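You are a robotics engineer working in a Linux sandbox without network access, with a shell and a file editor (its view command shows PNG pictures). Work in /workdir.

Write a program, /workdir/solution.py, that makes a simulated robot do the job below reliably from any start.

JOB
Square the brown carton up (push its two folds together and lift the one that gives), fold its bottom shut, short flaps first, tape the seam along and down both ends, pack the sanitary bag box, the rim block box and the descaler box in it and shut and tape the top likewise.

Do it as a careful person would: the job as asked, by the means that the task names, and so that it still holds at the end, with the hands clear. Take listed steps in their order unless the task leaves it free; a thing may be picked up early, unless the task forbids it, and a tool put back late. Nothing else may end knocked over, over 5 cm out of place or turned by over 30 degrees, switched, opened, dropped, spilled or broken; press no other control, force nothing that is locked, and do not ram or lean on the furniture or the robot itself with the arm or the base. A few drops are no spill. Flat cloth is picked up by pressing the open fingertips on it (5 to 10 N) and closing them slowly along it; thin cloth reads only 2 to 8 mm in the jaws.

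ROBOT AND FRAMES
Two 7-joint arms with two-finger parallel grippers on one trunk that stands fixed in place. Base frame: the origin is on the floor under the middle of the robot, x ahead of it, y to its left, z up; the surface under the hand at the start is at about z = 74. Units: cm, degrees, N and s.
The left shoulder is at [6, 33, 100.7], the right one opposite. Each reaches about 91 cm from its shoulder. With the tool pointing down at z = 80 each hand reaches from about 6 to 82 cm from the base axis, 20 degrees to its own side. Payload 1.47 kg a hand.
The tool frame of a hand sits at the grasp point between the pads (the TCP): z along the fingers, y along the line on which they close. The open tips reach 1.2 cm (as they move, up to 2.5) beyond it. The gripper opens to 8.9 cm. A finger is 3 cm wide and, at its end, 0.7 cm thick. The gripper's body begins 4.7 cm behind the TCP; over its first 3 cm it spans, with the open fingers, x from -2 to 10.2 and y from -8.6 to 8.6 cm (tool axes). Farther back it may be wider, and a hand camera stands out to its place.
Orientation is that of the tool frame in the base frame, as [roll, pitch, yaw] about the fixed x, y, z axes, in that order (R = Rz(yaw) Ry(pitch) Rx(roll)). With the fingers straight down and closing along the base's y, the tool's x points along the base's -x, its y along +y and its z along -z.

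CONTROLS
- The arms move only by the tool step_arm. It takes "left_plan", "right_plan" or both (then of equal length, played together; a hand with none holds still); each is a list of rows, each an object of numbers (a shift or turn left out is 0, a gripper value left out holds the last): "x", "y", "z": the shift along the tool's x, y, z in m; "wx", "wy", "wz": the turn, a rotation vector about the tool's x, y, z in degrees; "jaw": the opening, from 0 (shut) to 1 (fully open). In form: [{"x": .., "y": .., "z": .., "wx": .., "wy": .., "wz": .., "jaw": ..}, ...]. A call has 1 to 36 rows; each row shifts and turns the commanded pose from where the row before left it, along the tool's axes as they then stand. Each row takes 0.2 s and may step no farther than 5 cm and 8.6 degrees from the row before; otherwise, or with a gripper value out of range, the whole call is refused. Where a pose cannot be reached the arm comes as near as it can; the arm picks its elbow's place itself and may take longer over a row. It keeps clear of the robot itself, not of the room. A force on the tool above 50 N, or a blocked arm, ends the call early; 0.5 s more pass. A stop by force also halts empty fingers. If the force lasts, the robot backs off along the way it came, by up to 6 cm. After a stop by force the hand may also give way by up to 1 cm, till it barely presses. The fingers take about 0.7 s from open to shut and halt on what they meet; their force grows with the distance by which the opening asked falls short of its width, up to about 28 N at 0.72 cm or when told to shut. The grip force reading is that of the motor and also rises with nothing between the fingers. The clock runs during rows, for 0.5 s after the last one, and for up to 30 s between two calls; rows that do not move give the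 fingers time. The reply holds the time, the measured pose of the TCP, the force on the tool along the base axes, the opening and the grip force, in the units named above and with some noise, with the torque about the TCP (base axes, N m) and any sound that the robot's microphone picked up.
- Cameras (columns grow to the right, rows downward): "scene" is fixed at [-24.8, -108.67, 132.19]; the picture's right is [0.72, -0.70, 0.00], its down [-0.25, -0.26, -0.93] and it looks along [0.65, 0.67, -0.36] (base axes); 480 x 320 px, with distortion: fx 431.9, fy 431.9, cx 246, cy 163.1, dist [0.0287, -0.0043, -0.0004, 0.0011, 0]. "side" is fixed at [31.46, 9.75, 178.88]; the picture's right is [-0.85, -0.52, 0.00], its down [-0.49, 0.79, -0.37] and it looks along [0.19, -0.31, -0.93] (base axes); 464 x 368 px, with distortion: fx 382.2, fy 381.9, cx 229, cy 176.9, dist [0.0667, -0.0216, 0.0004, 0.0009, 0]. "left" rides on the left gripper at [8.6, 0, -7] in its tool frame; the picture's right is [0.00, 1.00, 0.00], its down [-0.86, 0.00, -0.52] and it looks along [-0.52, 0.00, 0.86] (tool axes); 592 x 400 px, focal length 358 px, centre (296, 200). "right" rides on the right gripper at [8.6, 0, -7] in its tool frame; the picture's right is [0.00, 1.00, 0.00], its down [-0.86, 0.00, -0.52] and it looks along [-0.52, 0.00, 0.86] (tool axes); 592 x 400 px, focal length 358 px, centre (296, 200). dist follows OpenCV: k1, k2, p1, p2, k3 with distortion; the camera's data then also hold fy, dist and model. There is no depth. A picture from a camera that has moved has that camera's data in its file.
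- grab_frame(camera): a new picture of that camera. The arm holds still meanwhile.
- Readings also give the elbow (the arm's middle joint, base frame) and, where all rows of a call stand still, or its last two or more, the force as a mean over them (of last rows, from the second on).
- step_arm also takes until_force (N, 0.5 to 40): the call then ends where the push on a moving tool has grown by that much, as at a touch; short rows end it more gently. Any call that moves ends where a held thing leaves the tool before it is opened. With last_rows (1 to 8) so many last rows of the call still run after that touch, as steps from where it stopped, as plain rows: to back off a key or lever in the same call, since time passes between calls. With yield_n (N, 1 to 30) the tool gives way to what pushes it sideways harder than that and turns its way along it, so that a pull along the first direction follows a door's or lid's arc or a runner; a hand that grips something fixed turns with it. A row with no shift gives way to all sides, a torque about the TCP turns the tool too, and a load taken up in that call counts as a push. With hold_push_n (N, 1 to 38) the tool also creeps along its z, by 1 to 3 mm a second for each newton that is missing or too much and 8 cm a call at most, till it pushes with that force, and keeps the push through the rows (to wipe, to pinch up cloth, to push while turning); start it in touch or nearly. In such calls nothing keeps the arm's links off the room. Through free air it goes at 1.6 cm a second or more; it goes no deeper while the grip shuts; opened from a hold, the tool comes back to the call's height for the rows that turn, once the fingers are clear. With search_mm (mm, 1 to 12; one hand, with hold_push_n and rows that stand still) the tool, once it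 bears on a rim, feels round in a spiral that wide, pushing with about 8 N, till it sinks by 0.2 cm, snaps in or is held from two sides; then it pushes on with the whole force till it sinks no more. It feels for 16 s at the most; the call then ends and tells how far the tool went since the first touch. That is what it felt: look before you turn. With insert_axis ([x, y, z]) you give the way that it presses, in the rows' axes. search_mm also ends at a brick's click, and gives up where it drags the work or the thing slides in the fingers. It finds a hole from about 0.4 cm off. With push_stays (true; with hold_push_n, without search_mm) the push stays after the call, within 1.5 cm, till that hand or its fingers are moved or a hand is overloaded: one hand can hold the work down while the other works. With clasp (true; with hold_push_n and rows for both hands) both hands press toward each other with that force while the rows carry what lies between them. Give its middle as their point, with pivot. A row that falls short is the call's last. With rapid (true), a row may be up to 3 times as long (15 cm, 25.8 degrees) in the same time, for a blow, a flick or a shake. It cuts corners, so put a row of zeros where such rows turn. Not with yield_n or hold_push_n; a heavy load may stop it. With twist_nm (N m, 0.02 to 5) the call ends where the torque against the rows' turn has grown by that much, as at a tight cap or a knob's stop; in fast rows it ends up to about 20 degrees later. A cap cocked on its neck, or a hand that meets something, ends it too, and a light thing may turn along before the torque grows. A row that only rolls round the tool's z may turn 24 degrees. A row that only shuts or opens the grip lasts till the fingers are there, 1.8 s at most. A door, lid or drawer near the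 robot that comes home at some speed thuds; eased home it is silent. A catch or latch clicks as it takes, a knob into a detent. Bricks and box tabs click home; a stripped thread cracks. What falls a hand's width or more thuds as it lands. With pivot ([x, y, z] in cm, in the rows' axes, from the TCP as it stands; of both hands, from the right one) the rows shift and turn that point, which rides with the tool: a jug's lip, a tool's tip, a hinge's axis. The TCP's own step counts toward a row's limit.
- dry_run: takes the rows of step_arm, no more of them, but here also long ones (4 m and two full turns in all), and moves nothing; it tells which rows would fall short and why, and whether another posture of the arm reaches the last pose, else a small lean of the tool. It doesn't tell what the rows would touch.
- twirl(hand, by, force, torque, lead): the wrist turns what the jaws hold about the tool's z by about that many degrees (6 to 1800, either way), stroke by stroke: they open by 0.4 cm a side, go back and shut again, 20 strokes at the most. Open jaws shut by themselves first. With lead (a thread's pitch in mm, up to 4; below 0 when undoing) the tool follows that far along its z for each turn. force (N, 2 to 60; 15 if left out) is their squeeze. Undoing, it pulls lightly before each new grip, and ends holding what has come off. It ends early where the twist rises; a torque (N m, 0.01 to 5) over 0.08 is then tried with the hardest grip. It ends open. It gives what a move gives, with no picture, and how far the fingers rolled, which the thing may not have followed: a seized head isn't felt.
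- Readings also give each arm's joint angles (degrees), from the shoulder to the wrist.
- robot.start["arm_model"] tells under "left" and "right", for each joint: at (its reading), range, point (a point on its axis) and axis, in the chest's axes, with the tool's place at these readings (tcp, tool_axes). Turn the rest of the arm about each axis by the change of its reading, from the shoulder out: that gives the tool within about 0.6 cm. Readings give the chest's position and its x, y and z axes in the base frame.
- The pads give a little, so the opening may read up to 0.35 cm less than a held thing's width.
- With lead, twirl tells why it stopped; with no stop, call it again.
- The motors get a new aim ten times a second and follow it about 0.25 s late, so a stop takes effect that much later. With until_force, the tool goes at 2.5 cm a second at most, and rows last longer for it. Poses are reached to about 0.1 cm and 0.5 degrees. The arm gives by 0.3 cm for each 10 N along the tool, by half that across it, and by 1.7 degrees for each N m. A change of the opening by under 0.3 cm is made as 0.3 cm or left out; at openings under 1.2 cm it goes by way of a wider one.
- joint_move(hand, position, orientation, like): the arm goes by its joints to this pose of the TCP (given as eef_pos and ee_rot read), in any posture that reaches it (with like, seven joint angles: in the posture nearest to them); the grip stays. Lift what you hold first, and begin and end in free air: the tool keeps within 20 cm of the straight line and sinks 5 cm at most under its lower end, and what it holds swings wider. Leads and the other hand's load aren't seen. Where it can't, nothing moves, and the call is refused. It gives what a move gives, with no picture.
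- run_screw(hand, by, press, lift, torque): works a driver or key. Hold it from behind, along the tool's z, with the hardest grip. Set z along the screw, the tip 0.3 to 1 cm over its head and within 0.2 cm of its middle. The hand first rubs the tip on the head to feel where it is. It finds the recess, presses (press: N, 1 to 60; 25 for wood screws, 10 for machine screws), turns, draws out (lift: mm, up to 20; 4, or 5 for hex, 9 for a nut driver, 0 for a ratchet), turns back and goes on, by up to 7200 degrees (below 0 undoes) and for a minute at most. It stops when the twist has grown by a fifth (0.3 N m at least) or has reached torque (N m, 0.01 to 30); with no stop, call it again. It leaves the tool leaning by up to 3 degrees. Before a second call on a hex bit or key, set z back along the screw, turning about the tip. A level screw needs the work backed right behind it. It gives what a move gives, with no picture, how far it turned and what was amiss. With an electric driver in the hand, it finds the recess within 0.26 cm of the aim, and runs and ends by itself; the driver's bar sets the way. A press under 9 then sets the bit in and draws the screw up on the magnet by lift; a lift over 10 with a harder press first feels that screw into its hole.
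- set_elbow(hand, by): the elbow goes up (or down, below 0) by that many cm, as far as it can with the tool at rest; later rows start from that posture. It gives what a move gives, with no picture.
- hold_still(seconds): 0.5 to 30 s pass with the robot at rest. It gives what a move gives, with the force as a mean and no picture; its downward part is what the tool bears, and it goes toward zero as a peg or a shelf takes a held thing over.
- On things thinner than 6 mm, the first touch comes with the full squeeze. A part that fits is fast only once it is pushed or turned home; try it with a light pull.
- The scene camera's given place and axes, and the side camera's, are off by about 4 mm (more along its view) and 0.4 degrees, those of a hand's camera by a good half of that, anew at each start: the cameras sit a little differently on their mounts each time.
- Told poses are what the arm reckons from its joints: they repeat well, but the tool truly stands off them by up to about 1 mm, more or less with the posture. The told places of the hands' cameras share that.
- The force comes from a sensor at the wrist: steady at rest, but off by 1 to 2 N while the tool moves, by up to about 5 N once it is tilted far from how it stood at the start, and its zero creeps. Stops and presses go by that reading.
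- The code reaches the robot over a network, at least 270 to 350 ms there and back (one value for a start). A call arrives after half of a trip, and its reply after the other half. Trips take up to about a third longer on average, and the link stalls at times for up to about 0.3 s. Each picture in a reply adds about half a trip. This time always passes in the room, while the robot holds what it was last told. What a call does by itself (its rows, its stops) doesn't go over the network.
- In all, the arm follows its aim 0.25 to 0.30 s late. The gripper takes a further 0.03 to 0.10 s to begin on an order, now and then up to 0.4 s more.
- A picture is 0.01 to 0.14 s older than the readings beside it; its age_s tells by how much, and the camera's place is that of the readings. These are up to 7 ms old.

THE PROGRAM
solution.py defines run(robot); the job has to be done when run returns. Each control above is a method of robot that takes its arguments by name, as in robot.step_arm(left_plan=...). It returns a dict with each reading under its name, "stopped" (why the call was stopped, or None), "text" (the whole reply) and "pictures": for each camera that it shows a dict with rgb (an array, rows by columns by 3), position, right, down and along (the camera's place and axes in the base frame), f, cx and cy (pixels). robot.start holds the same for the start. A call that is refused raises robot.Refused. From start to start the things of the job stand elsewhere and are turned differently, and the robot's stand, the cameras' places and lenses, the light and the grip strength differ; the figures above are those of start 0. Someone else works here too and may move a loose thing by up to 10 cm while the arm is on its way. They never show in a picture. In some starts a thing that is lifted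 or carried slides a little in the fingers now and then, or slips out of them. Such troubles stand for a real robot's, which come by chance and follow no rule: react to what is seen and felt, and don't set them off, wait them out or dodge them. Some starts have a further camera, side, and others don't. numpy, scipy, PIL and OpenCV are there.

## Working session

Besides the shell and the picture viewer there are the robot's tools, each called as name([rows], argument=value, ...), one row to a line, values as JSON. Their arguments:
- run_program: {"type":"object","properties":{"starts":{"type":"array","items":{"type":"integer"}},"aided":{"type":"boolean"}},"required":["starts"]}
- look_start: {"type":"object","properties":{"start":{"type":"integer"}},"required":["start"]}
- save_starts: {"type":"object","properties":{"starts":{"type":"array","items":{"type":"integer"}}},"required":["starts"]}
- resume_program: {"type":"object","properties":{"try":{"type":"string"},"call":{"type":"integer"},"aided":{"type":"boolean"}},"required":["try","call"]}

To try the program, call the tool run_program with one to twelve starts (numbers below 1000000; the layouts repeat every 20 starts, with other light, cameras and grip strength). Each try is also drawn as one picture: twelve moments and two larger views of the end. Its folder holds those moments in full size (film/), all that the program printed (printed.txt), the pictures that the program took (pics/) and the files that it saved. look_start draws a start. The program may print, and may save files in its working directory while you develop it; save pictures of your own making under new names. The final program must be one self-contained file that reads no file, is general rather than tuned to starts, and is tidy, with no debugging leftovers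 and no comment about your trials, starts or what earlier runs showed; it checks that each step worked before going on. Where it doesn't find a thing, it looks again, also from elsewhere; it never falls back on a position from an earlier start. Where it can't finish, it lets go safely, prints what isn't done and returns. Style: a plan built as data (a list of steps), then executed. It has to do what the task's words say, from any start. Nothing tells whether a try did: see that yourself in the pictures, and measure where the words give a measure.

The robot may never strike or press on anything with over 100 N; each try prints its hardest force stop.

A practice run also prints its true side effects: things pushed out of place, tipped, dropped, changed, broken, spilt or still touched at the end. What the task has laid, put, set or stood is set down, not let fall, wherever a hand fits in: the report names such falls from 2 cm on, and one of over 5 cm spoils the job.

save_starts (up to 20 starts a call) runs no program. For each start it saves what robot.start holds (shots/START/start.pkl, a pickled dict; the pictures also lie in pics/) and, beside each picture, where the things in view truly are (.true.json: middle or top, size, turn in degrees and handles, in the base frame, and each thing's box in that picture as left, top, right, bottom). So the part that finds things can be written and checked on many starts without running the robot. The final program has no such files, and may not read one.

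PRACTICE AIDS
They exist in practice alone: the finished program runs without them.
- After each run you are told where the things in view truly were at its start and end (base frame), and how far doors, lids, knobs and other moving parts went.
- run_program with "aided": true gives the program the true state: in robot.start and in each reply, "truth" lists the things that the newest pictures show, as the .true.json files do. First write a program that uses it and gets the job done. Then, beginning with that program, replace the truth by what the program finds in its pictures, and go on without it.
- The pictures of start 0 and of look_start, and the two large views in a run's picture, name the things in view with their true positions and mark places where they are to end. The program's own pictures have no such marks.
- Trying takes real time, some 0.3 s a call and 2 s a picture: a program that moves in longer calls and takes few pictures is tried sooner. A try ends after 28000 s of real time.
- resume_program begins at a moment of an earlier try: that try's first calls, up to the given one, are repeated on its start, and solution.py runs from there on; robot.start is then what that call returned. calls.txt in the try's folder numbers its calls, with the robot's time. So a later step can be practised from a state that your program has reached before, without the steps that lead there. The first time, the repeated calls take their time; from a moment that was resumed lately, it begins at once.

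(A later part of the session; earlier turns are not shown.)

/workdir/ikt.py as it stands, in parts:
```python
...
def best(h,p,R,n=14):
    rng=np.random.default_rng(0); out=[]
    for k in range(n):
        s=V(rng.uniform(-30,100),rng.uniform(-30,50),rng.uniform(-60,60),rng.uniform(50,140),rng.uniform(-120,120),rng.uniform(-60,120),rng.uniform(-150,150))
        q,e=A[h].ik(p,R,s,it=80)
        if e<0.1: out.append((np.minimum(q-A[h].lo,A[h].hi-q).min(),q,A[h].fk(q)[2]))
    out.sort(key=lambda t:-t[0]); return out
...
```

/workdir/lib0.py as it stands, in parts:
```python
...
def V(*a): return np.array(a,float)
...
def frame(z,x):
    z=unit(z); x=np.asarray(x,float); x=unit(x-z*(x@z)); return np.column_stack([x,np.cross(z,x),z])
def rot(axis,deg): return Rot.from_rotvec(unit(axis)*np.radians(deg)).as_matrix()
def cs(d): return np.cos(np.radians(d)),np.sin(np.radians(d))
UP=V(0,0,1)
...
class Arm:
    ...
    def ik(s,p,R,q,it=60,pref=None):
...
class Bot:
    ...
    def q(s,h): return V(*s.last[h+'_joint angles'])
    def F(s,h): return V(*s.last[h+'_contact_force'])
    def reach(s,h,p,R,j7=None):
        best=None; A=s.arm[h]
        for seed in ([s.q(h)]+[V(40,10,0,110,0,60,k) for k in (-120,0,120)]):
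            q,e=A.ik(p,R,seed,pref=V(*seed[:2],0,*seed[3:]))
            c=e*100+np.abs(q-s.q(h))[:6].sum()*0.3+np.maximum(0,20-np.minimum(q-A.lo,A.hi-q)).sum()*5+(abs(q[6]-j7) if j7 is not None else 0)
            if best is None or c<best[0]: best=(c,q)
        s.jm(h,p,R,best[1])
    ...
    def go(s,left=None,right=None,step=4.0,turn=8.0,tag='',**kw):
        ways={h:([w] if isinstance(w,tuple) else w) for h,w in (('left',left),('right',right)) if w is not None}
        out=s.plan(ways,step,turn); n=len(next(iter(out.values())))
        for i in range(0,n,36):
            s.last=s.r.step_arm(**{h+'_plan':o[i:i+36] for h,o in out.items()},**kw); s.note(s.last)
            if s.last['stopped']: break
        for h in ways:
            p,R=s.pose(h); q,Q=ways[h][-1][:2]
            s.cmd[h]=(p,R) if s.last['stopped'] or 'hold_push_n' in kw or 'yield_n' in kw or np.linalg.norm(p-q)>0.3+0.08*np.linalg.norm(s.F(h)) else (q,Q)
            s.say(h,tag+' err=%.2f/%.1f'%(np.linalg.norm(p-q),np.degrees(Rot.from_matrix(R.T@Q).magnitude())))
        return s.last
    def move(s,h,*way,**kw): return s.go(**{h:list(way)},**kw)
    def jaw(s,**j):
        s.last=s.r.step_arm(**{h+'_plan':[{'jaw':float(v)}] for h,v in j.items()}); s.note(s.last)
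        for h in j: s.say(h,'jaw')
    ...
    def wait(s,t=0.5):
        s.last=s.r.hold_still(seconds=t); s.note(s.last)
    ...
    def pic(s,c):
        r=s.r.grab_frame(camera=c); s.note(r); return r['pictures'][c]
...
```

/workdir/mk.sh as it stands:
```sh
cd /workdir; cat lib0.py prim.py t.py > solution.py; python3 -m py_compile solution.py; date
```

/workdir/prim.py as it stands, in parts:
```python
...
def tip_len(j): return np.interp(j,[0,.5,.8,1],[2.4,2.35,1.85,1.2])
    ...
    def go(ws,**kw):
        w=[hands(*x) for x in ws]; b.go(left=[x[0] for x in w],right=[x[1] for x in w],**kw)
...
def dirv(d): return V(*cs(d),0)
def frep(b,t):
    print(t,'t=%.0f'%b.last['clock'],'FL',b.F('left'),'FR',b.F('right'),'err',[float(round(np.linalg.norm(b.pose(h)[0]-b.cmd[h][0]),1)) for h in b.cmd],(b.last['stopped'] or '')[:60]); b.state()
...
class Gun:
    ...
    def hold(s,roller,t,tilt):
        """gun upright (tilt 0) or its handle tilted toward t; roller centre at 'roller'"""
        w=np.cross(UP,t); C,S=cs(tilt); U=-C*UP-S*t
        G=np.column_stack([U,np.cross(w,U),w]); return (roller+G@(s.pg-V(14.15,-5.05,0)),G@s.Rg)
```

```bash
cd /workdir
python3 - <<'EOF'
s=open('/workdir/lib0.py').read()
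s=s.replace("""            s.cmd[h]=(p,R) if""","""            s.miss=np.linalg.norm(p-q)
            if s.miss>2.5 and not s.last['stopped'] and 'hold_push_n' not in kw: raise RuntimeError(f'{h} fell short by {s.miss:.1f} q={s.q(h)} '+s.last['text'][:300])
            s.cmd[h]=(p,R) if""")
open('/workdir/lib0.py','w').write(s)
EOF
cat >> prim.py <<'EOF'
def low_hand(tip,out,lean,jaw=0):
    """camera up; lower tip edge at tip"""
    C,S=cs(lean); R=frame(-UP*C-out*S,-out)
    return (tip-R@V(-1.5,0,tip_len(jaw)),R,jaw)
EOF
cat > t.py <<'EOF'
def run(robot):
    b=Bot(robot); b.quiet=True
    C=V(45.2,-20.3,74); e=dirv(-157); n=np.cross(UP,e); top=C+UP*18.9
    p,R=b.cmd['right']; b.move('right',(p-0.9*UP,R),step=0.5); frep(b,'press')
    p,R=b.cmd['left']; b.move('left',(p+8*UP-6*n,R),(p+12*UP-16*n,R))
    L=lambda a,z: low_hand(top+8*e+a*n+z*UP,-n,66)
    b.reach('left',*L(-14,8)[:2]); print(b.q('left'))
    b.move('left',L(-7,5),L(-3.5,4),L(-2.2,2),L(-1.8,0.2),step=2); b.move('left',L(1.3,0.2),L(1.3,-0.6),step=1); frep(b,'hold')
    p,R=b.cmd['right']; b.move('right',(p+8*UP+5*n,R)); frep(b,'off')
    G=Gun(V(50.7,-53.5,76.9),-4)
    b.reach('right',G.p-14*G.R[:,2],G.R,-40); b.go(right=(G.p-12*G.R[:,2],G.R,0.5))
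    b.go(right=(G.p,G.R),step=2); b.jaw(right=0); b.go(right=(G.p+25*UP+V(5,0,0),G.R),step=3); frep(b,'gun'); print(b.q('right'))
    b.go(right=G.hold(C-14*e+12*n+UP*22,e,0)); frep(b,'up'); print(b.q('right'))
    b.go(right=[G.hold(C-15.5*e+UP*21,e,0),G.hold(C-15*e+UP*13.5,e,0)]); b.wait(); frep(b,'ready'); print(b.q('right'))
    b.pic('scene'); print(b.T['red tape gun'])
    F0=b.F('right')
    def rep(s): 
        d=b.F('right')-F0; print(s,'F e/n/z %.1f %.1f %.1f'%(d@e,d@n,d[2]),b.T['brown carton']['centre'],b.T['front bottom flap']['now'],b.last['stopped'] and b.last['stopped'][:20],[k for k in b.T if 'tape' in k and 'gun' not in k],[l for l in b.last['text'].split('\n') if 'ound' in l or 'hear' in l])
    b.go(right=G.hold(C-12*e+UP*13.5,e,0),until_force=2,step=0.5); rep('touch')
    s0=(b.cmd['right'][0]-G.hold(C+UP*13.5,e,0)[0])@e; print('s0',s0)
    if s0>-12.5: return
    b.go(right=G.hold(C+(s0+0.7)*e+UP*13.5,e,0)); b.wait(1); rep('press')
    b.go(right=G.hold(C+(s0+0.7)*e+UP*16,e,0),step=0.7); rep('up')
    b.go(right=G.hold(C+(s0+0.7)*e+UP*18.7,e,0),step=0.7); rep('up'); b.pic('scene')
    K=C+(s0+1.2)*e+UP*18.9
    b.go(right=[G.hold(K+0.6*(-cs(a)[0]*e+cs(a)[1]*UP),e,0) for a in (0,30,60,90)]); rep('corner')
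    for k in (3,7,11):
        b.go(right=G.hold(K+0.6*UP+k*e,e,0),step=0.7); rep('top')
    b.pic('left'); b.pic('scene')
EOF
sh mk.sh
```

```text
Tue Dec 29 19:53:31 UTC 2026
```

resume_program(try="023_start1", call=104, aided=true)

```text
start 1: the program crashed; ended at 268 s after 3 calls; force stops 0; side effects: stock carton back bottom is still touched; picture: runs/027_start1/film.png
truly, at the start (base frame, cm): brown carton middle [47.6, -11.6, 74.2], turned -108.0 degrees; sanitary bag box middle [58.8, 11.9, 75.4], turned 88.0 degrees; brown carton inside top [43.4, -10.2, 82.8], turned -108.0 degrees; rim block box middle [33.9, 16.1, 76.0], turned 83.0 degrees; descaler box middle [44.2, 9.6, 76.3], turned 77.0 degrees; brown carton left bottom flap middle [40.2, -5.4, 74.9], turned to 0.0 degrees (shut 90.0, open 0.0); brown carton back wall middle [42.4, -27.7, 75.2], turned to 178.0 degrees (shut 90.0, open 0.0); brown carton left wall middle [48.7, -8.2, 74.9], turned to 2.0 degrees (shut 90.0, open 0.0); brown carton back bottom flap middle [33.4, -24.8, 75.2], turned to 0.0 degrees (shut 90.0, open 0.0); brown carton back top flap middle [51.3, -30.6, 75.2], turned to 0.0 degrees (shut 90.0, open 0.0); brown carton front bottom flap middle [38.7, -8.7, 74.2], turned to 0.0 degrees (shut 90.0, open 0.0); brown carton left top flap middle [57.3, -11.0, 74.9], turned to 0.0 degrees (shut 90.0, open 0.0); brown carton front top flap middle [56.6, -14.5, 74.2], turned to 0.0 degrees (shut 90.0, open 0.0); red tape gun middle [50.7, -53.5, 76.9], turned -4.0 degrees
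truly, at the end (base frame, cm): brown carton middle [42.0, -12.1, 87.6], turned -157.0 degrees; sanitary bag box middle [58.8, 11.9, 75.4], turned 88.0 degrees; brown carton inside top [45.4, -20.1, 92.1], turned -157.0 degrees; rim block box middle [33.9, 16.1, 76.0], turned 83.0 degrees; descaler box middle [44.2, 9.6, 76.3], turned 77.0 degrees; brown carton left bottom flap middle [52.3, -17.0, 92.0], turned to 94.7 degrees (shut 90.0, open 0.0); brown carton back bottom flap middle [46.5, -24.4, 92.7], turned to 90.4 degrees (shut 90.0, open 0.0); brown carton front bottom flap middle [43.3, -15.1, 95.6], turned to 48.6 degrees (shut 90.0, open 0.0); brown carton left wall middle [56.3, -15.5, 87.6], turned to 87.9 degrees (shut 90.0, open 0.0); brown carton back wall middle [48.2, -28.3, 87.6], turned to 92.1 degrees (shut 90.0, open 0.0); brown carton right bottom flap middle [37.9, -23.5, 91.9], turned to 95.5 degrees (shut 90.0, open 0.0); brown carton left top flap middle [56.4, -15.4, 78.7], turned to -1.3 degrees (shut 90.0, open 0.0); brown carton right wall middle [33.9, -25.0, 87.6], turned to 87.9 degrees (shut 90.0, open 0.0); brown carton front top flap middle [42.0, -12.1, 78.3], turned to -0.0 degrees (shut 90.0, open 0.0); brown carton right top flap middle [33.9, -25.0, 78.7], turned to -0.1 degrees (shut 90.0, open 0.0); carton leaflet middle [85.5, -29.7, 87.3], turned -88.0 degrees
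truly, parts that move: brown carton left bottom flap turns from 90 (shut) to 0 (open) degrees: 0 at the start, 0 to 94.7 on the way, 94.7 at the end; brown carton back wall turns from 90 (shut) to 0 (open) degrees: 178 at the start, 92.1 to 178 on the way, 92.1 at the end; brown carton left wall turns from 90 (shut) to 0 (open) degrees: 2 at the start, 2 to 87.9 on the way, 87.9 at the end; brown carton back bottom flap turns from 90 (shut) to 0 (open) degrees: 0 at the start, 0 to 90.4 on the way, 90.4 at the end; brown carton back top flap turns from 90 (shut) to 0 (open) degrees: 0 at the start, 0 to 0 on the way, 0 at the end; brown carton front bottom flap turns from 90 (shut) to 0 (open) degrees: 0 at the start, 0 to 87.6 on the way, 48.6 at the end; brown carton left top flap turns from 90 (shut) to 0 (open) degrees: 0 at the start, -1.3 to 0 on the way, -1.3 at the end; brown carton front top flap turns from 90 (shut) to 0 (open) degrees: 0 at the start, 0 to 0.7 on the way, -0 at the end
press t=265 FL [ 1.6 -0.4  3.3] FR [-4.2  0.5 13.4] err [0.0, 0.4] 
   #  [42.0, -12.0, 87.6] -157.0 90 wall [87.8, 87.8] b:94,95,87,90 t:-1,0,0,?
Traceback (most recent call last):
  File "solution.py", line 190, in run
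    b.reach('left',*L(-14,8)[:2]); print(b.q('left'))
    ~~~~~~~^^^^^^^^^^^^^^^^^^^^^^
  File "solution.py", line 47, in reach
    s.jm(h,p,R,best[1])
    ~~~~^^^^^^^^^^^^^^^
  File "solution.py", line 87, in jm
    s.last=s.r.joint_move(hand=h,position=[float(x) for x in p],orientation=[float(x) for x in Rot.from_matrix(R).as_euler('xyz',degrees=True)],**kw); s.note(s.last); s.sync(h); s.say(h,'jm')
           ~~~~~~~~~~~~~~^^^^^^^^^^^^^^^^^^^^^^^^^^^^^^^^^^^^^^^^^^^^^^^^^^^^^^^^^^^^^^^^^^^^^^^^^^^^^^^^^^^^^^^^^^^^^^^^^^^^^^^^^^^^^^^^^^^^^^^^^^^^
Refused: it found no way there; nothing moved
```

```bash
cd /workdir; ls; cat lib0.py; cat prim.py; cat t.py; cat mk.sh pv.sh last.sh
```

```text
__pycache__
bp.py
hv.py
ikt.py
k1.py
last.sh
lib0.py
mk.sh
mont.py
pics
prim.py
pv.sh
runs
shots
solution.py
start0
t.py
v
import numpy as np, cv2, time, json, pickle
from scipy.spatial.transform import Rotation as Rot
np.set_printoptions(precision=2, suppress=True, linewidth=160)
def V(*a): return np.array(a,float)
def unit(v): v=np.asarray(v,float); return v/np.linalg.norm(v)
def frame(z,x):
    z=unit(z); x=np.asarray(x,float); x=unit(x-z*(x@z)); return np.column_stack([x,np.cross(z,x),z])
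def rot(axis,deg): return Rot.from_rotvec(unit(axis)*np.radians(deg)).as_matrix()
def cs(d): return np.cos(np.radians(d)),np.sin(np.radians(d))
UP=V(0,0,1)
MODEL={'left': {'at': [38.24, -15.62, -1.5, 117.59, -0.4, 78.04, -143.08], 'range': [[-175.0, 175.0], [-116.0, 118.0], [-175.0, 175.0], [-3.0, 181.0], [-175.0, 175.0], [-95.0, 178.0], [-175.0, 175.0]], 'point': [[6.0, 33.0, 0.0], [6.0, 33.0, 0.0], [-0.2, 37.88, 28.22], [3.86, 34.86, 29.63], [31.98, 13.83, 30.11], [31.98, 13.83, 30.11], [38.05, 9.27, 20.4]], 'axis': [[0.0, 0.0, -1.0], [0.619, 0.7854, 0.0], [0.2115, -0.1667, -0.9631], [0.599, 0.8007, -0.0071], [-0.7825, 0.5871, 0.2075], [0.6001, 0.7999, -0.0002], [0.0004, 0.0, 1.0]], 'slides': [False, False, False, False, False, False, False], 'tcp': [38.05, 9.27, 5.42], 'tool_axes': [[-1.0, -0.0008, 0.0004], [-0.0008, 1.0, 0.0], [-0.0004, 0.0, -1.0]]}, 'right': {'at': [81.67, -28.91, -46.37, 114.3, -20.56, 86.78, -139.69], 'range': [[-175.0, 175.0], [-116.0, 118.0], [-175.0, 175.0], [-3.0, 181.0], [-175.0, 175.0], [-95.0, 178.0], [-175.0, 175.0]], 'point': [[6.0, -33.0, 0.0], [6.0, -33.0, 0.0], [3.95, -47.02, 25.65], [8.17, -44.43, 27.4], [36.31, -24.11, 32.72], [36.31, -24.11, 32.72], [42.11, -19.2, 23.02]], 'axis': [[0.0, 0.0, 1.0], [-0.9895, 0.1448, 0.0], [-0.07, -0.4784, 0.8754], [-0.591, 0.7268, 0.3499], [0.7612, 0.6461, -0.0562], [-0.6471, 0.7624, -0.0008], [0.0005, -0.0006, -1.0]], 'slides': [False, False, False, False, False, False, False], 'tcp': [42.11, -19.21, 8.04], 'tool_axes': [[-1.0, -0.0003, -0.0005], [-0.0003, 1.0, -0.0006], [0.0005, -0.0006, -1.0]]}}
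DOWN=frame((0,0,-1),(-1,0,0))
class Arm:
    def __init__(s,m,chest=V(0,0,100.7)):
        s.q0=V(*m['at']); s.lo,s.hi=np.array(m['range'],float).T; s.pt=np.array(m['point'])+chest; s.ax=np.array([unit(a) for a in m['axis']])
        s.tcp=V(*m['tcp'])+chest; s.R0=np.array(m['tool_axes']).T
    def fk(s,q):
        R=np.eye(3); t=np.zeros(3); P=[];A=[]
        for i in range(7):
            P.append(R@s.pt[i]+t); A.append(R@s.ax[i])
            Ri=cv2.Rodrigues(s.ax[i]*np.radians(q[i]-s.q0[i]))[0]; t=t+R@(s.pt[i]-Ri@s.pt[i]); R=R@Ri
        return R@s.tcp+t,R@s.R0,np.array(P),np.array(A)
    def ik(s,p,R,q,it=60,pref=None):
        q=np.array(q,float)
        for k in range(it):
            c,C,P,A=s.fk(q); e=np.r_[p-c,20*cv2.Rodrigues(R@C.T)[0].ravel()]
            if np.linalg.norm(e)<0.02 and (pref is None or k>25): break
            J=np.vstack([np.cross(A,c-P).T,20*A.T]); Ji=J.T@np.linalg.inv(J@J.T+0.5*np.eye(6)); dq=np.degrees(Ji@e)
            if pref is not None and k<25: dq+=0.3*(np.eye(7)-Ji@J)@(pref-q)
            q=np.clip(q+dq*min(1,15/np.abs(dq).max()),s.lo,s.hi)
        return q,np.linalg.norm(e)
class Bot:
    def __init__(s,robot):
        s.r=robot; s.last=robot.start; s.T={}; s.note(robot.start); s.quiet=False
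        if 'left_eef_pos' not in s.last: s.last=robot.hold_still(seconds=0.5)
        s.cmd={h:s.pose(h) for h in ('left','right')}
        s.arm={h:Arm(m) for h,m in MODEL.items()}
    def sync(s,h): s.cmd[h]=s.pose(h)
    def q(s,h): return V(*s.last[h+'_joint angles'])
    def F(s,h): return V(*s.last[h+'_contact_force'])
    def reach(s,h,p,R,j7=None):
        best=None; A=s.arm[h]
        for seed in ([s.q(h)]+[V(40,10,0,110,0,60,k) for k in (-120,0,120)]):
            q,e=A.ik(p,R,seed,pref=V(*seed[:2],0,*seed[3:]))
            c=e*100+np.abs(q-s.q(h))[:6].sum()*0.3+np.maximum(0,20-np.minimum(q-A.lo,A.hi-q)).sum()*5+(abs(q[6]-j7) if j7 is not None else 0)
            if best is None or c<best[0]: best=(c,q)
        s.jm(h,p,R,best[1])
    def note(s,r):
        for t in r.get('truth') or []: s.T[t['name'].replace('brown carton ','')]=t
    def pose(s,h):
        return V(*s.last[h+'_eef_pos']), Rot.from_euler('xyz',s.last[h+'_ee_rot'],degrees=True).as_matrix()
    def plan(s,ways,step,turn):
        cur={h:s.cmd[h] for h in ways}; out={h:[] for h in ways}
        n=max(len(w) for w in ways.values())
        for i in range(n):
            tg={h:(w[min(i,len(w)-1)]) for h,w in ways.items()}
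            rv={h:Rot.from_matrix(cur[h][1].T@tg[h][1]).as_rotvec() for h in ways}
            k=max(1,*[int(np.ceil(max(np.linalg.norm(tg[h][0]-cur[h][0])/step,np.degrees(np.linalg.norm(rv[h]))/turn)-1e-6)) for h in ways])
            for h in ways:
                p,R=cur[h]; d=(tg[h][0]-p)/k; dR=Rot.from_rotvec(rv[h]/k).as_matrix(); wv=np.degrees(rv[h]/k)
                for _ in range(k):
                    t=R.T@d/100
                    row=dict(x=t[0],y=t[1],z=t[2],wx=wv[0],wy=wv[1],wz=wv[2])
                    if len(tg[h])>2 and tg[h][2] is not None: row['jaw']=tg[h][2]
                    out[h].append({a:float(b) for a,b in row.items()}); R=R@dR
                cur[h]=tg[h][:2]
        return out
    def go(s,left=None,right=None,step=4.0,turn=8.0,tag='',**kw):
        ways={h:([w] if isinstance(w,tuple) else w) for h,w in (('left',left),('right',right)) if w is not None}
        out=s.plan(ways,step,turn); n=len(next(iter(out.values())))
        for i in range(0,n,36):
            s.last=s.r.step_arm(**{h+'_plan':o[i:i+36] for h,o in out.items()},**kw); s.note(s.last)
            if s.last['stopped']: break
        for h in ways:
            p,R=s.pose(h); q,Q=ways[h][-1][:2]
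            s.miss=np.linalg.norm(p-q)
            if s.miss>2.5 and not s.last['stopped'] and 'hold_push_n' not in kw: raise RuntimeError(f'{h} fell short by {s.miss:.1f} q={s.q(h)} '+s.last['text'][:300])
            s.cmd[h]=(p,R) if s.last['stopped'] or 'hold_push_n' in kw or 'yield_n' in kw or np.linalg.norm(p-q)>0.3+0.08*np.linalg.norm(s.F(h)) else (q,Q)
            s.say(h,tag+' err=%.2f/%.1f'%(np.linalg.norm(p-q),np.degrees(Rot.from_matrix(R.T@Q).magnitude())))
        return s.last
    def move(s,h,*way,**kw): return s.go(**{h:list(way)},**kw)
    def jaw(s,**j):
        s.last=s.r.step_arm(**{h+'_plan':[{'jaw':float(v)}] for h,v in j.items()}); s.note(s.last)
        for h in j: s.say(h,'jaw')
    def jm(s,h,p,R,like=None):
        kw={} if like is None else {'like':[float(x) for x in like]}
        s.last=s.r.joint_move(hand=h,position=[float(x) for x in p],orientation=[float(x) for x in Rot.from_matrix(R).as_euler('xyz',degrees=True)],**kw); s.note(s.last); s.sync(h); s.say(h,'jm')
    def wait(s,t=0.5):
        s.last=s.r.hold_still(seconds=t); s.note(s.last)
    def say(s,h,tag=''):
        if s.quiet: return
        L=s.last
        print(f"t={L['clock']} {h[0].upper()} {tag} p={L[h+'_eef_pos']} F={L[h+'_contact_force']} w={L[h+'_gripper_width']} q={[int(x) for x in L[h+'_joint angles']]}"+(f" STOP={L['stopped'][:70]}" if L['stopped'] else ''))
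    def pic(s,c):
        r=s.r.grab_frame(camera=c); s.note(r); return r['pictures'][c]
    def state(s,tag=''):
        T=s.T; c=T['brown carton']
        print('   #',tag,c['centre'],c['yaw'],c['tilt'],'wall',[T[k]['now'] for k in ('left wall','right wall') if k in T],' '.join(e[0]+':'+','.join(str(int(T[f'{w} {e} flap']['now'])) if f'{w} {e} flap' in T else '?' for w in ('left','right','front','back')) for e in ('bottom','top')))
    def look(s,h,target,d,dist,x=None):
        d=unit(d); down=np.asarray(x if x is not None else (1,0,0),float); down=unit(down-d*(down@d)); right=np.cross(down,d)
        C=np.column_stack([right,down,d]); Ct=np.column_stack([V(0,1,0),V(-.8562,0,-.5166),V(-.5166,0,.8562)])
        R=C@Ct.T; p=np.asarray(target,float)-d*dist-R@V(8.6,0,-7)
        s.move(h,(p,R)); return s.pic(h)
TZ=74.0
def tip_len(j): return np.interp(j,[0,.5,.8,1],[2.4,2.35,1.85,1.2])
def side_hand(tip,out,lean,roll=0,jaw=0.55):
    """hand whose inner fingertip edge is at tip; camera toward 'out'; leaning outward; rolled about out"""
    C,S=cs(lean); R=frame(-UP*C-out*S,out); R=rot(out,roll)@R
    return (tip-R@V(-1.5,0,tip_len(jaw)),R,jaw)
def square(b,c,e,over=140):
    def rep(t):
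        l,r=b.F('left'),b.F('right')
        print(t,'t=%.0f L %.1f %.1f R %.1f %.1f'%(b.last['clock'],-l@e,l[2],r@e,r[2]),b.T['left wall']['now'],b.T['brown carton']['tilt'],'%.1f'%((V(*b.T['brown carton']['centre'])-c)@e))
    def H(s,x,z,lean): return side_hand(c+e*x+UP*z,s*e,lean)
    b.go(left=(b.cmd['left'][0],DOWN,0.55),right=(b.cmd['right'][0],DOWN,0.55))
    b.reach('left',*H(-1,-13,18,0)[:2]); b.reach('right',*H(1,30,18,0)[:2])
    b.go(left=H(-1,-12.8,0.2,0),right=H(1,29.8,0.2,0))
    b.go(left=H(-1,-11.5,0.2,0),right=H(1,28.5,0.2,0),step=0.5)
    b.go(left=[H(-1,-11.4,2.2,0),H(-1,-10.4,2.2,0)],right=[H(1,28.4,0.2,0),H(1,27.4,0.2,0)],step=0.4)
    def at(bf,br,sq,ll,lr,apex,dz=0):
        Cf,Sf=cs(bf); Cr,Sr=cs(br); th=.35*max(Sf,Sr)
        return H(-1,apex-24*Cf-th+sq,max(0.25+3*cs(ll)[1],0.2+24*Sf-dz),ll),H(1,apex+17*Cr+th-sq,max(0.25+3*cs(lr)[1],0.2+17*Sr-dz-0.5),lr)
    def path(keys,tag):
        L=[];R=[]
        for k0,k1 in zip(keys,keys[1:]):
            n=int(np.ceil(np.abs(V(*k1)-V(*k0))[:2].max()/3))
            for i in range(1,n+1):
                l,r=at(*(V(*k0)+(V(*k1)-V(*k0))*i/n)); L.append(l); R.append(r)
        b.go(left=L,right=R); rep(tag)
    K=[(5,0,1.5,0,0,12,0),(12,8,1.3,0,0,12.2,0),(22,22,0.5,0,0,13,0.1),(35,35,0.3,4,4,15,0.3),(50,42,0.2,6,8,16.5,0.4),(64,54,0.2,8,8,18.5,0.5),(over-65,65,0.2,10,10,20.5,0.5),
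       (52,62,0.2,12,10,20.5,0.5),(30,78,0.2,18,8,20.5,0.4),(12,90,0.1,15,8,20.5,0.3),(2,95,0,10,8,20.5,0.2)]
    for k0,k1 in zip(K,K[1:]): path([k0,k1],str(k1[:2]))
    b.go(left=(b.cmd['left'][0]-2*e+0.3*UP,b.cmd['left'][1]),right=(b.cmd['right'][0]+3*e,b.cmd['right'][1]),step=0.5); rep('rel')
    b.go(left=H(-1,-9,11,20),right=H(1,27,14,20)); rep('away')

def truth(b,tag='',pics=('scene',)):
    for c in pics: b.pic(c)
    T=b.T; f=V(*T['brown carton']['centre']); k=V(*T['back wall']['centre']); a=-V(*T['back wall']['axis'])
    X=unit(V(*T['back wall']['pivot'])-k); X=unit(X-a*(a@X))
    b.state(tag+' C=%s X=%s a=%s'%((f+k)/2,X,a))
    return (f+k)/2,X,a
def flip(b,C,e,C2,e2,h1,r0=40,half=12.35,lean=20,sq=0.7,wide=4):
    """clasp at centre C across e; turn near side up; set down with centre at C2 (height h1)"""
    def hands(P,e,roll,gap):
        return side_hand(P-e*(half+gap),-e,lean,-roll,0.8),side_hand(P+e*(half+gap),e,lean,roll,0.8)
    def go(ws,**kw):
        w=[hands(*x) for x in ws]; b.go(left=[x[0] for x in w],right=[x[1] for x in w],**kw)
    def rep(t): print(t,'FL',b.F('left'),'FR',b.F('right'),b.q('left').round(),b.q('right').round(),[float(round(np.linalg.norm(b.pose(h)[0]-b.cmd[h][0]),2)) for h in b.cmd],b.last['stopped'],b.T['left wall']['now'])
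    go([(C,e,r0,wide)]); rep('pre')
    go([(C,e,r0,0.5)],step=1); go([(C,e,r0,-sq)],step=0.4); rep('clasp')
    top=V(*C[:2],TZ+17.5); top2=V(*C2[:2],TZ+17.5)
    ws=[(top,e,r0,-sq)]+[(top+(top2-top)*t,unit(e+(e2-e)*t),r0-90*t,-sq) for t in np.linspace(0,1,16)[1:]]
    go(ws+[(V(*C2[:2],TZ+h1+1),e2,r0-90,-sq)],step=2); rep('turned')
    go([(V(*C2[:2],TZ+h1-0.1),e2,r0-90,-sq)],step=0.4); rep('down')
    go([(V(*C2[:2],TZ+h1-0.1),e2,r0-90,0.6)],step=0.4); go([(V(*C2[:2],TZ+h1),e2,r0-90,3.5)]); rep('rel')
def box(b,tag='',pics=('scene',)):
    for c in pics: b.pic(c)
    T=b.T; k=V(*T['back wall']['centre']); f=V(*T['brown carton']['centre']); a=-V(*T['back wall']['axis'])
    e=V(*T['back wall']['pivot'])-k; e[2]=0; e=unit(e); C=(f+k)/2
    n=np.cross(UP,e); n=n if n@(k-f)>0 else -n
    b.state(tag+' C=%s e=%.1f a=%s'%(C,np.degrees(np.arctan2(e[1],e[0])),a))
    return V(C[0],C[1],TZ),e,n,T['left wall']['now']
def dirv(d): return V(*cs(d),0)
def frep(b,t):
    print(t,'t=%.0f'%b.last['clock'],'FL',b.F('left'),'FR',b.F('right'),'err',[float(round(np.linalg.norm(b.pose(h)[0]-b.cmd[h][0]),1)) for h in b.cmd],(b.last['stopped'] or '')[:60]); b.state()
def flap_hand(hinge,out,phi,lean,r=7.3,gap=0.2,jaw=0):
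    C,S=cs(phi); along=-out*S+UP*C; normal=out*C+UP*S
    if phi<=90-lean: return side_hand(hinge+r*along+gap*normal,out,lean,jaw=jaw)
    p,R,j=side_hand(hinge+(r-3)*along+gap*normal,out,lean,jaw=jaw)
    return p-3*R[:,0],R,j
class Gun:
    def __init__(s,g,yaw,pitch=20):
        u=dirv(yaw); v=np.cross(UP,u); G0=np.column_stack([u,v,UP])
        s.R=rot(v,-pitch)@frame(-UP,u); s.p=g-5.0*u-1.8*v+0.5*UP
        s.pg=G0.T@(s.p-g); s.Rg=G0.T@s.R
    def hold(s,roller,t,tilt):
        """gun upright (tilt 0) or its handle tilted toward t; roller centre at 'roller'"""
        w=np.cross(UP,t); C,S=cs(tilt); U=-C*UP-S*t
        G=np.column_stack([U,np.cross(w,U),w]); return (roller+G@(s.pg-V(14.15,-5.05,0)),G@s.Rg)
def low_hand(tip,out,lean,jaw=0):
    """camera up; lower tip edge at tip"""
    C,S=cs(lean); R=frame(-UP*C-out*S,-out)
    return (tip-R@V(-1.5,0,tip_len(jaw)),R,jaw)
def run(robot):
    b=Bot(robot); b.quiet=True
    C=V(45.2,-20.3,74); e=dirv(-157); n=np.cross(UP,e); top=C+UP*18.9
    p,R=b.cmd['right']; b.move('right',(p-0.9*UP,R),step=0.5); frep(b,'press')
    p,R=b.cmd['left']; b.move('left',(p+8*UP-6*n,R),(p+12*UP-16*n,R))
    L=lambda a,z: low_hand(top+8*e+a*n+z*UP,-n,66)
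    b.reach('left',*L(-14,8)[:2]); print(b.q('left'))
    b.move('left',L(-7,5),L(-3.5,4),L(-2.2,2),L(-1.8,0.2),step=2); b.move('left',L(1.3,0.2),L(1.3,-0.6),step=1); frep(b,'hold')
    p,R=b.cmd['right']; b.move('right',(p+8*UP+5*n,R)); frep(b,'off')
    G=Gun(V(50.7,-53.5,76.9),-4)
    b.reach('right',G.p-14*G.R[:,2],G.R,-40); b.go(right=(G.p-12*G.R[:,2],G.R,0.5))
    b.go(right=(G.p,G.R),step=2); b.jaw(right=0); b.go(right=(G.p+25*UP+V(5,0,0),G.R),step=3); frep(b,'gun'); print(b.q('right'))
    b.go(right=G.hold(C-14*e+12*n+UP*22,e,0)); frep(b,'up'); print(b.q('right'))
    b.go(right=[G.hold(C-15.5*e+UP*21,e,0),G.hold(C-15*e+UP*13.5,e,0)]); b.wait(); frep(b,'ready'); print(b.q('right'))
    b.pic('scene'); print(b.T['red tape gun'])
    F0=b.F('right')
    def rep(s): 
        d=b.F('right')-F0; print(s,'F e/n/z %.1f %.1f %.1f'%(d@e,d@n,d[2]),b.T['brown carton']['centre'],b.T['front bottom flap']['now'],b.last['stopped'] and b.last['stopped'][:20],[k for k in b.T if 'tape' in k and 'gun' not in k],[l for l in b.last['text'].split('\n') if 'ound' in l or 'hear' in l])
    b.go(right=G.hold(C-12*e+UP*13.5,e,0),until_force=2,step=0.5); rep('touch')
    s0=(b.cmd['right'][0]-G.hold(C+UP*13.5,e,0)[0])@e; print('s0',s0)
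    if s0>-12.5: return
    b.go(right=G.hold(C+(s0+0.7)*e+UP*13.5,e,0)); b.wait(1); rep('press')
    b.go(right=G.hold(C+(s0+0.7)*e+UP*16,e,0),step=0.7); rep('up')
    b.go(right=G.hold(C+(s0+0.7)*e+UP*18.7,e,0),step=0.7); rep('up'); b.pic('scene')
    K=C+(s0+1.2)*e+UP*18.9
    b.go(right=[G.hold(K+0.6*(-cs(a)[0]*e+cs(a)[1]*UP),e,0) for a in (0,30,60,90)]); rep('corner')
    for k in (3,7,11):
        b.go(right=G.hold(K+0.6*UP+k*e,e,0),step=0.7); rep('top')
    b.pic('left'); b.pic('scene')
cd /workdir; cat lib0.py prim.py t.py > solution.py; python3 -m py_compile solution.py; date
# pv.sh cols scale [skip-first-N]  : montage of the last run's pictures
D=$(sh /workdir/last.sh); python3 /workdir/mont.py /workdir/v/a.png $1 $2 $(ls $D/pics/*.png | grep -v '/000_' | tail -n +${3:-1})
ls -d /workdir/runs/* | tail -${1:-1}
```

```bash
cd /workdir; python3 - <<'EOF'
s=open('lib0.py').read()
s=s.replace("    def note(s,r):",'''    def arc(s,h,p,R,jaw=None,j7=None):
        """straight way to (p,R), rolling the way that keeps the joints in range"""
        p0,R0=s.cmd[h]; A=s.arm[h]; ax=np.cross(R0[:,2],R[:,2]); sw=np.degrees(np.arctan2(np.linalg.norm(ax),R0[:,2]@R[:,2]))
        if sw<1e-3: ax=R0[:,0]
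        M=(rot(ax,sw)@R0).T@R; tw=np.degrees(np.arctan2(M[1,0],M[0,0])); best=None
        for t in (tw,tw-360*np.sign(tw)):
            n=int(max(abs(t)/15,sw/15,np.linalg.norm(p-p0)/8))+1; q=s.q(h); c=abs(t)*0.05; way=[]
            for k in np.arange(1,n+1)/n:
                way.append((p0+(p-p0)*k,rot(ax,sw*k)@R0@rot(UP,t*k),jaw)); q,e=A.ik(*way[-1][:2],q); c+=10*e
            c+=np.maximum(0,25-np.minimum(q-A.lo,A.hi-q)).sum()+(abs(q[6]-j7) if j7 is not None else 0)
            if best is None or c<best[0]: best=(c,way)
        return best[1]
    def travel(s,h,p,R,jaw=None,j7=None): return s.move(h,*s.arc(h,p,R,jaw,j7))
    def note(s,r):''')
open('lib0.py','w').write(s)
s=open('t.py').read()
s=s.replace("b.reach('left',*L(-14,8)[:2]); print(b.q('left'))","print(b.q('left')); b.travel('left',*L(-14,8)[:2]); print(b.q('left'))")
s=s.replace("b.reach('right',G.p-14*G.R[:,2],G.R,-40);","b.travel('right',G.p-14*G.R[:,2],G.R,j7=-40);")
open('t.py','w').write(s)
EOF
sh mk.sh; ls runs; tail -5 runs/023*/calls.txt | cut -c1-200
```

```text
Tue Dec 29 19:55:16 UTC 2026
002_start0
003_start0
004_start0
005_start0
006_start1
007_start1
008_start1
009_start1
010_start1
011_start1
012_start1
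013_start1
014_start1
015_start1
016_start1
017_start1
018_start1
019_start1
020_start1
021_start1
022_start1
023_start1
024_start1
025_start1
026_start1
027_start1
104 263.3 s hold_still
105 264.8 s step_arm
106 266.2 s step_arm
107 266.6 s grab_frame
108 267.0 s grab_frame
```

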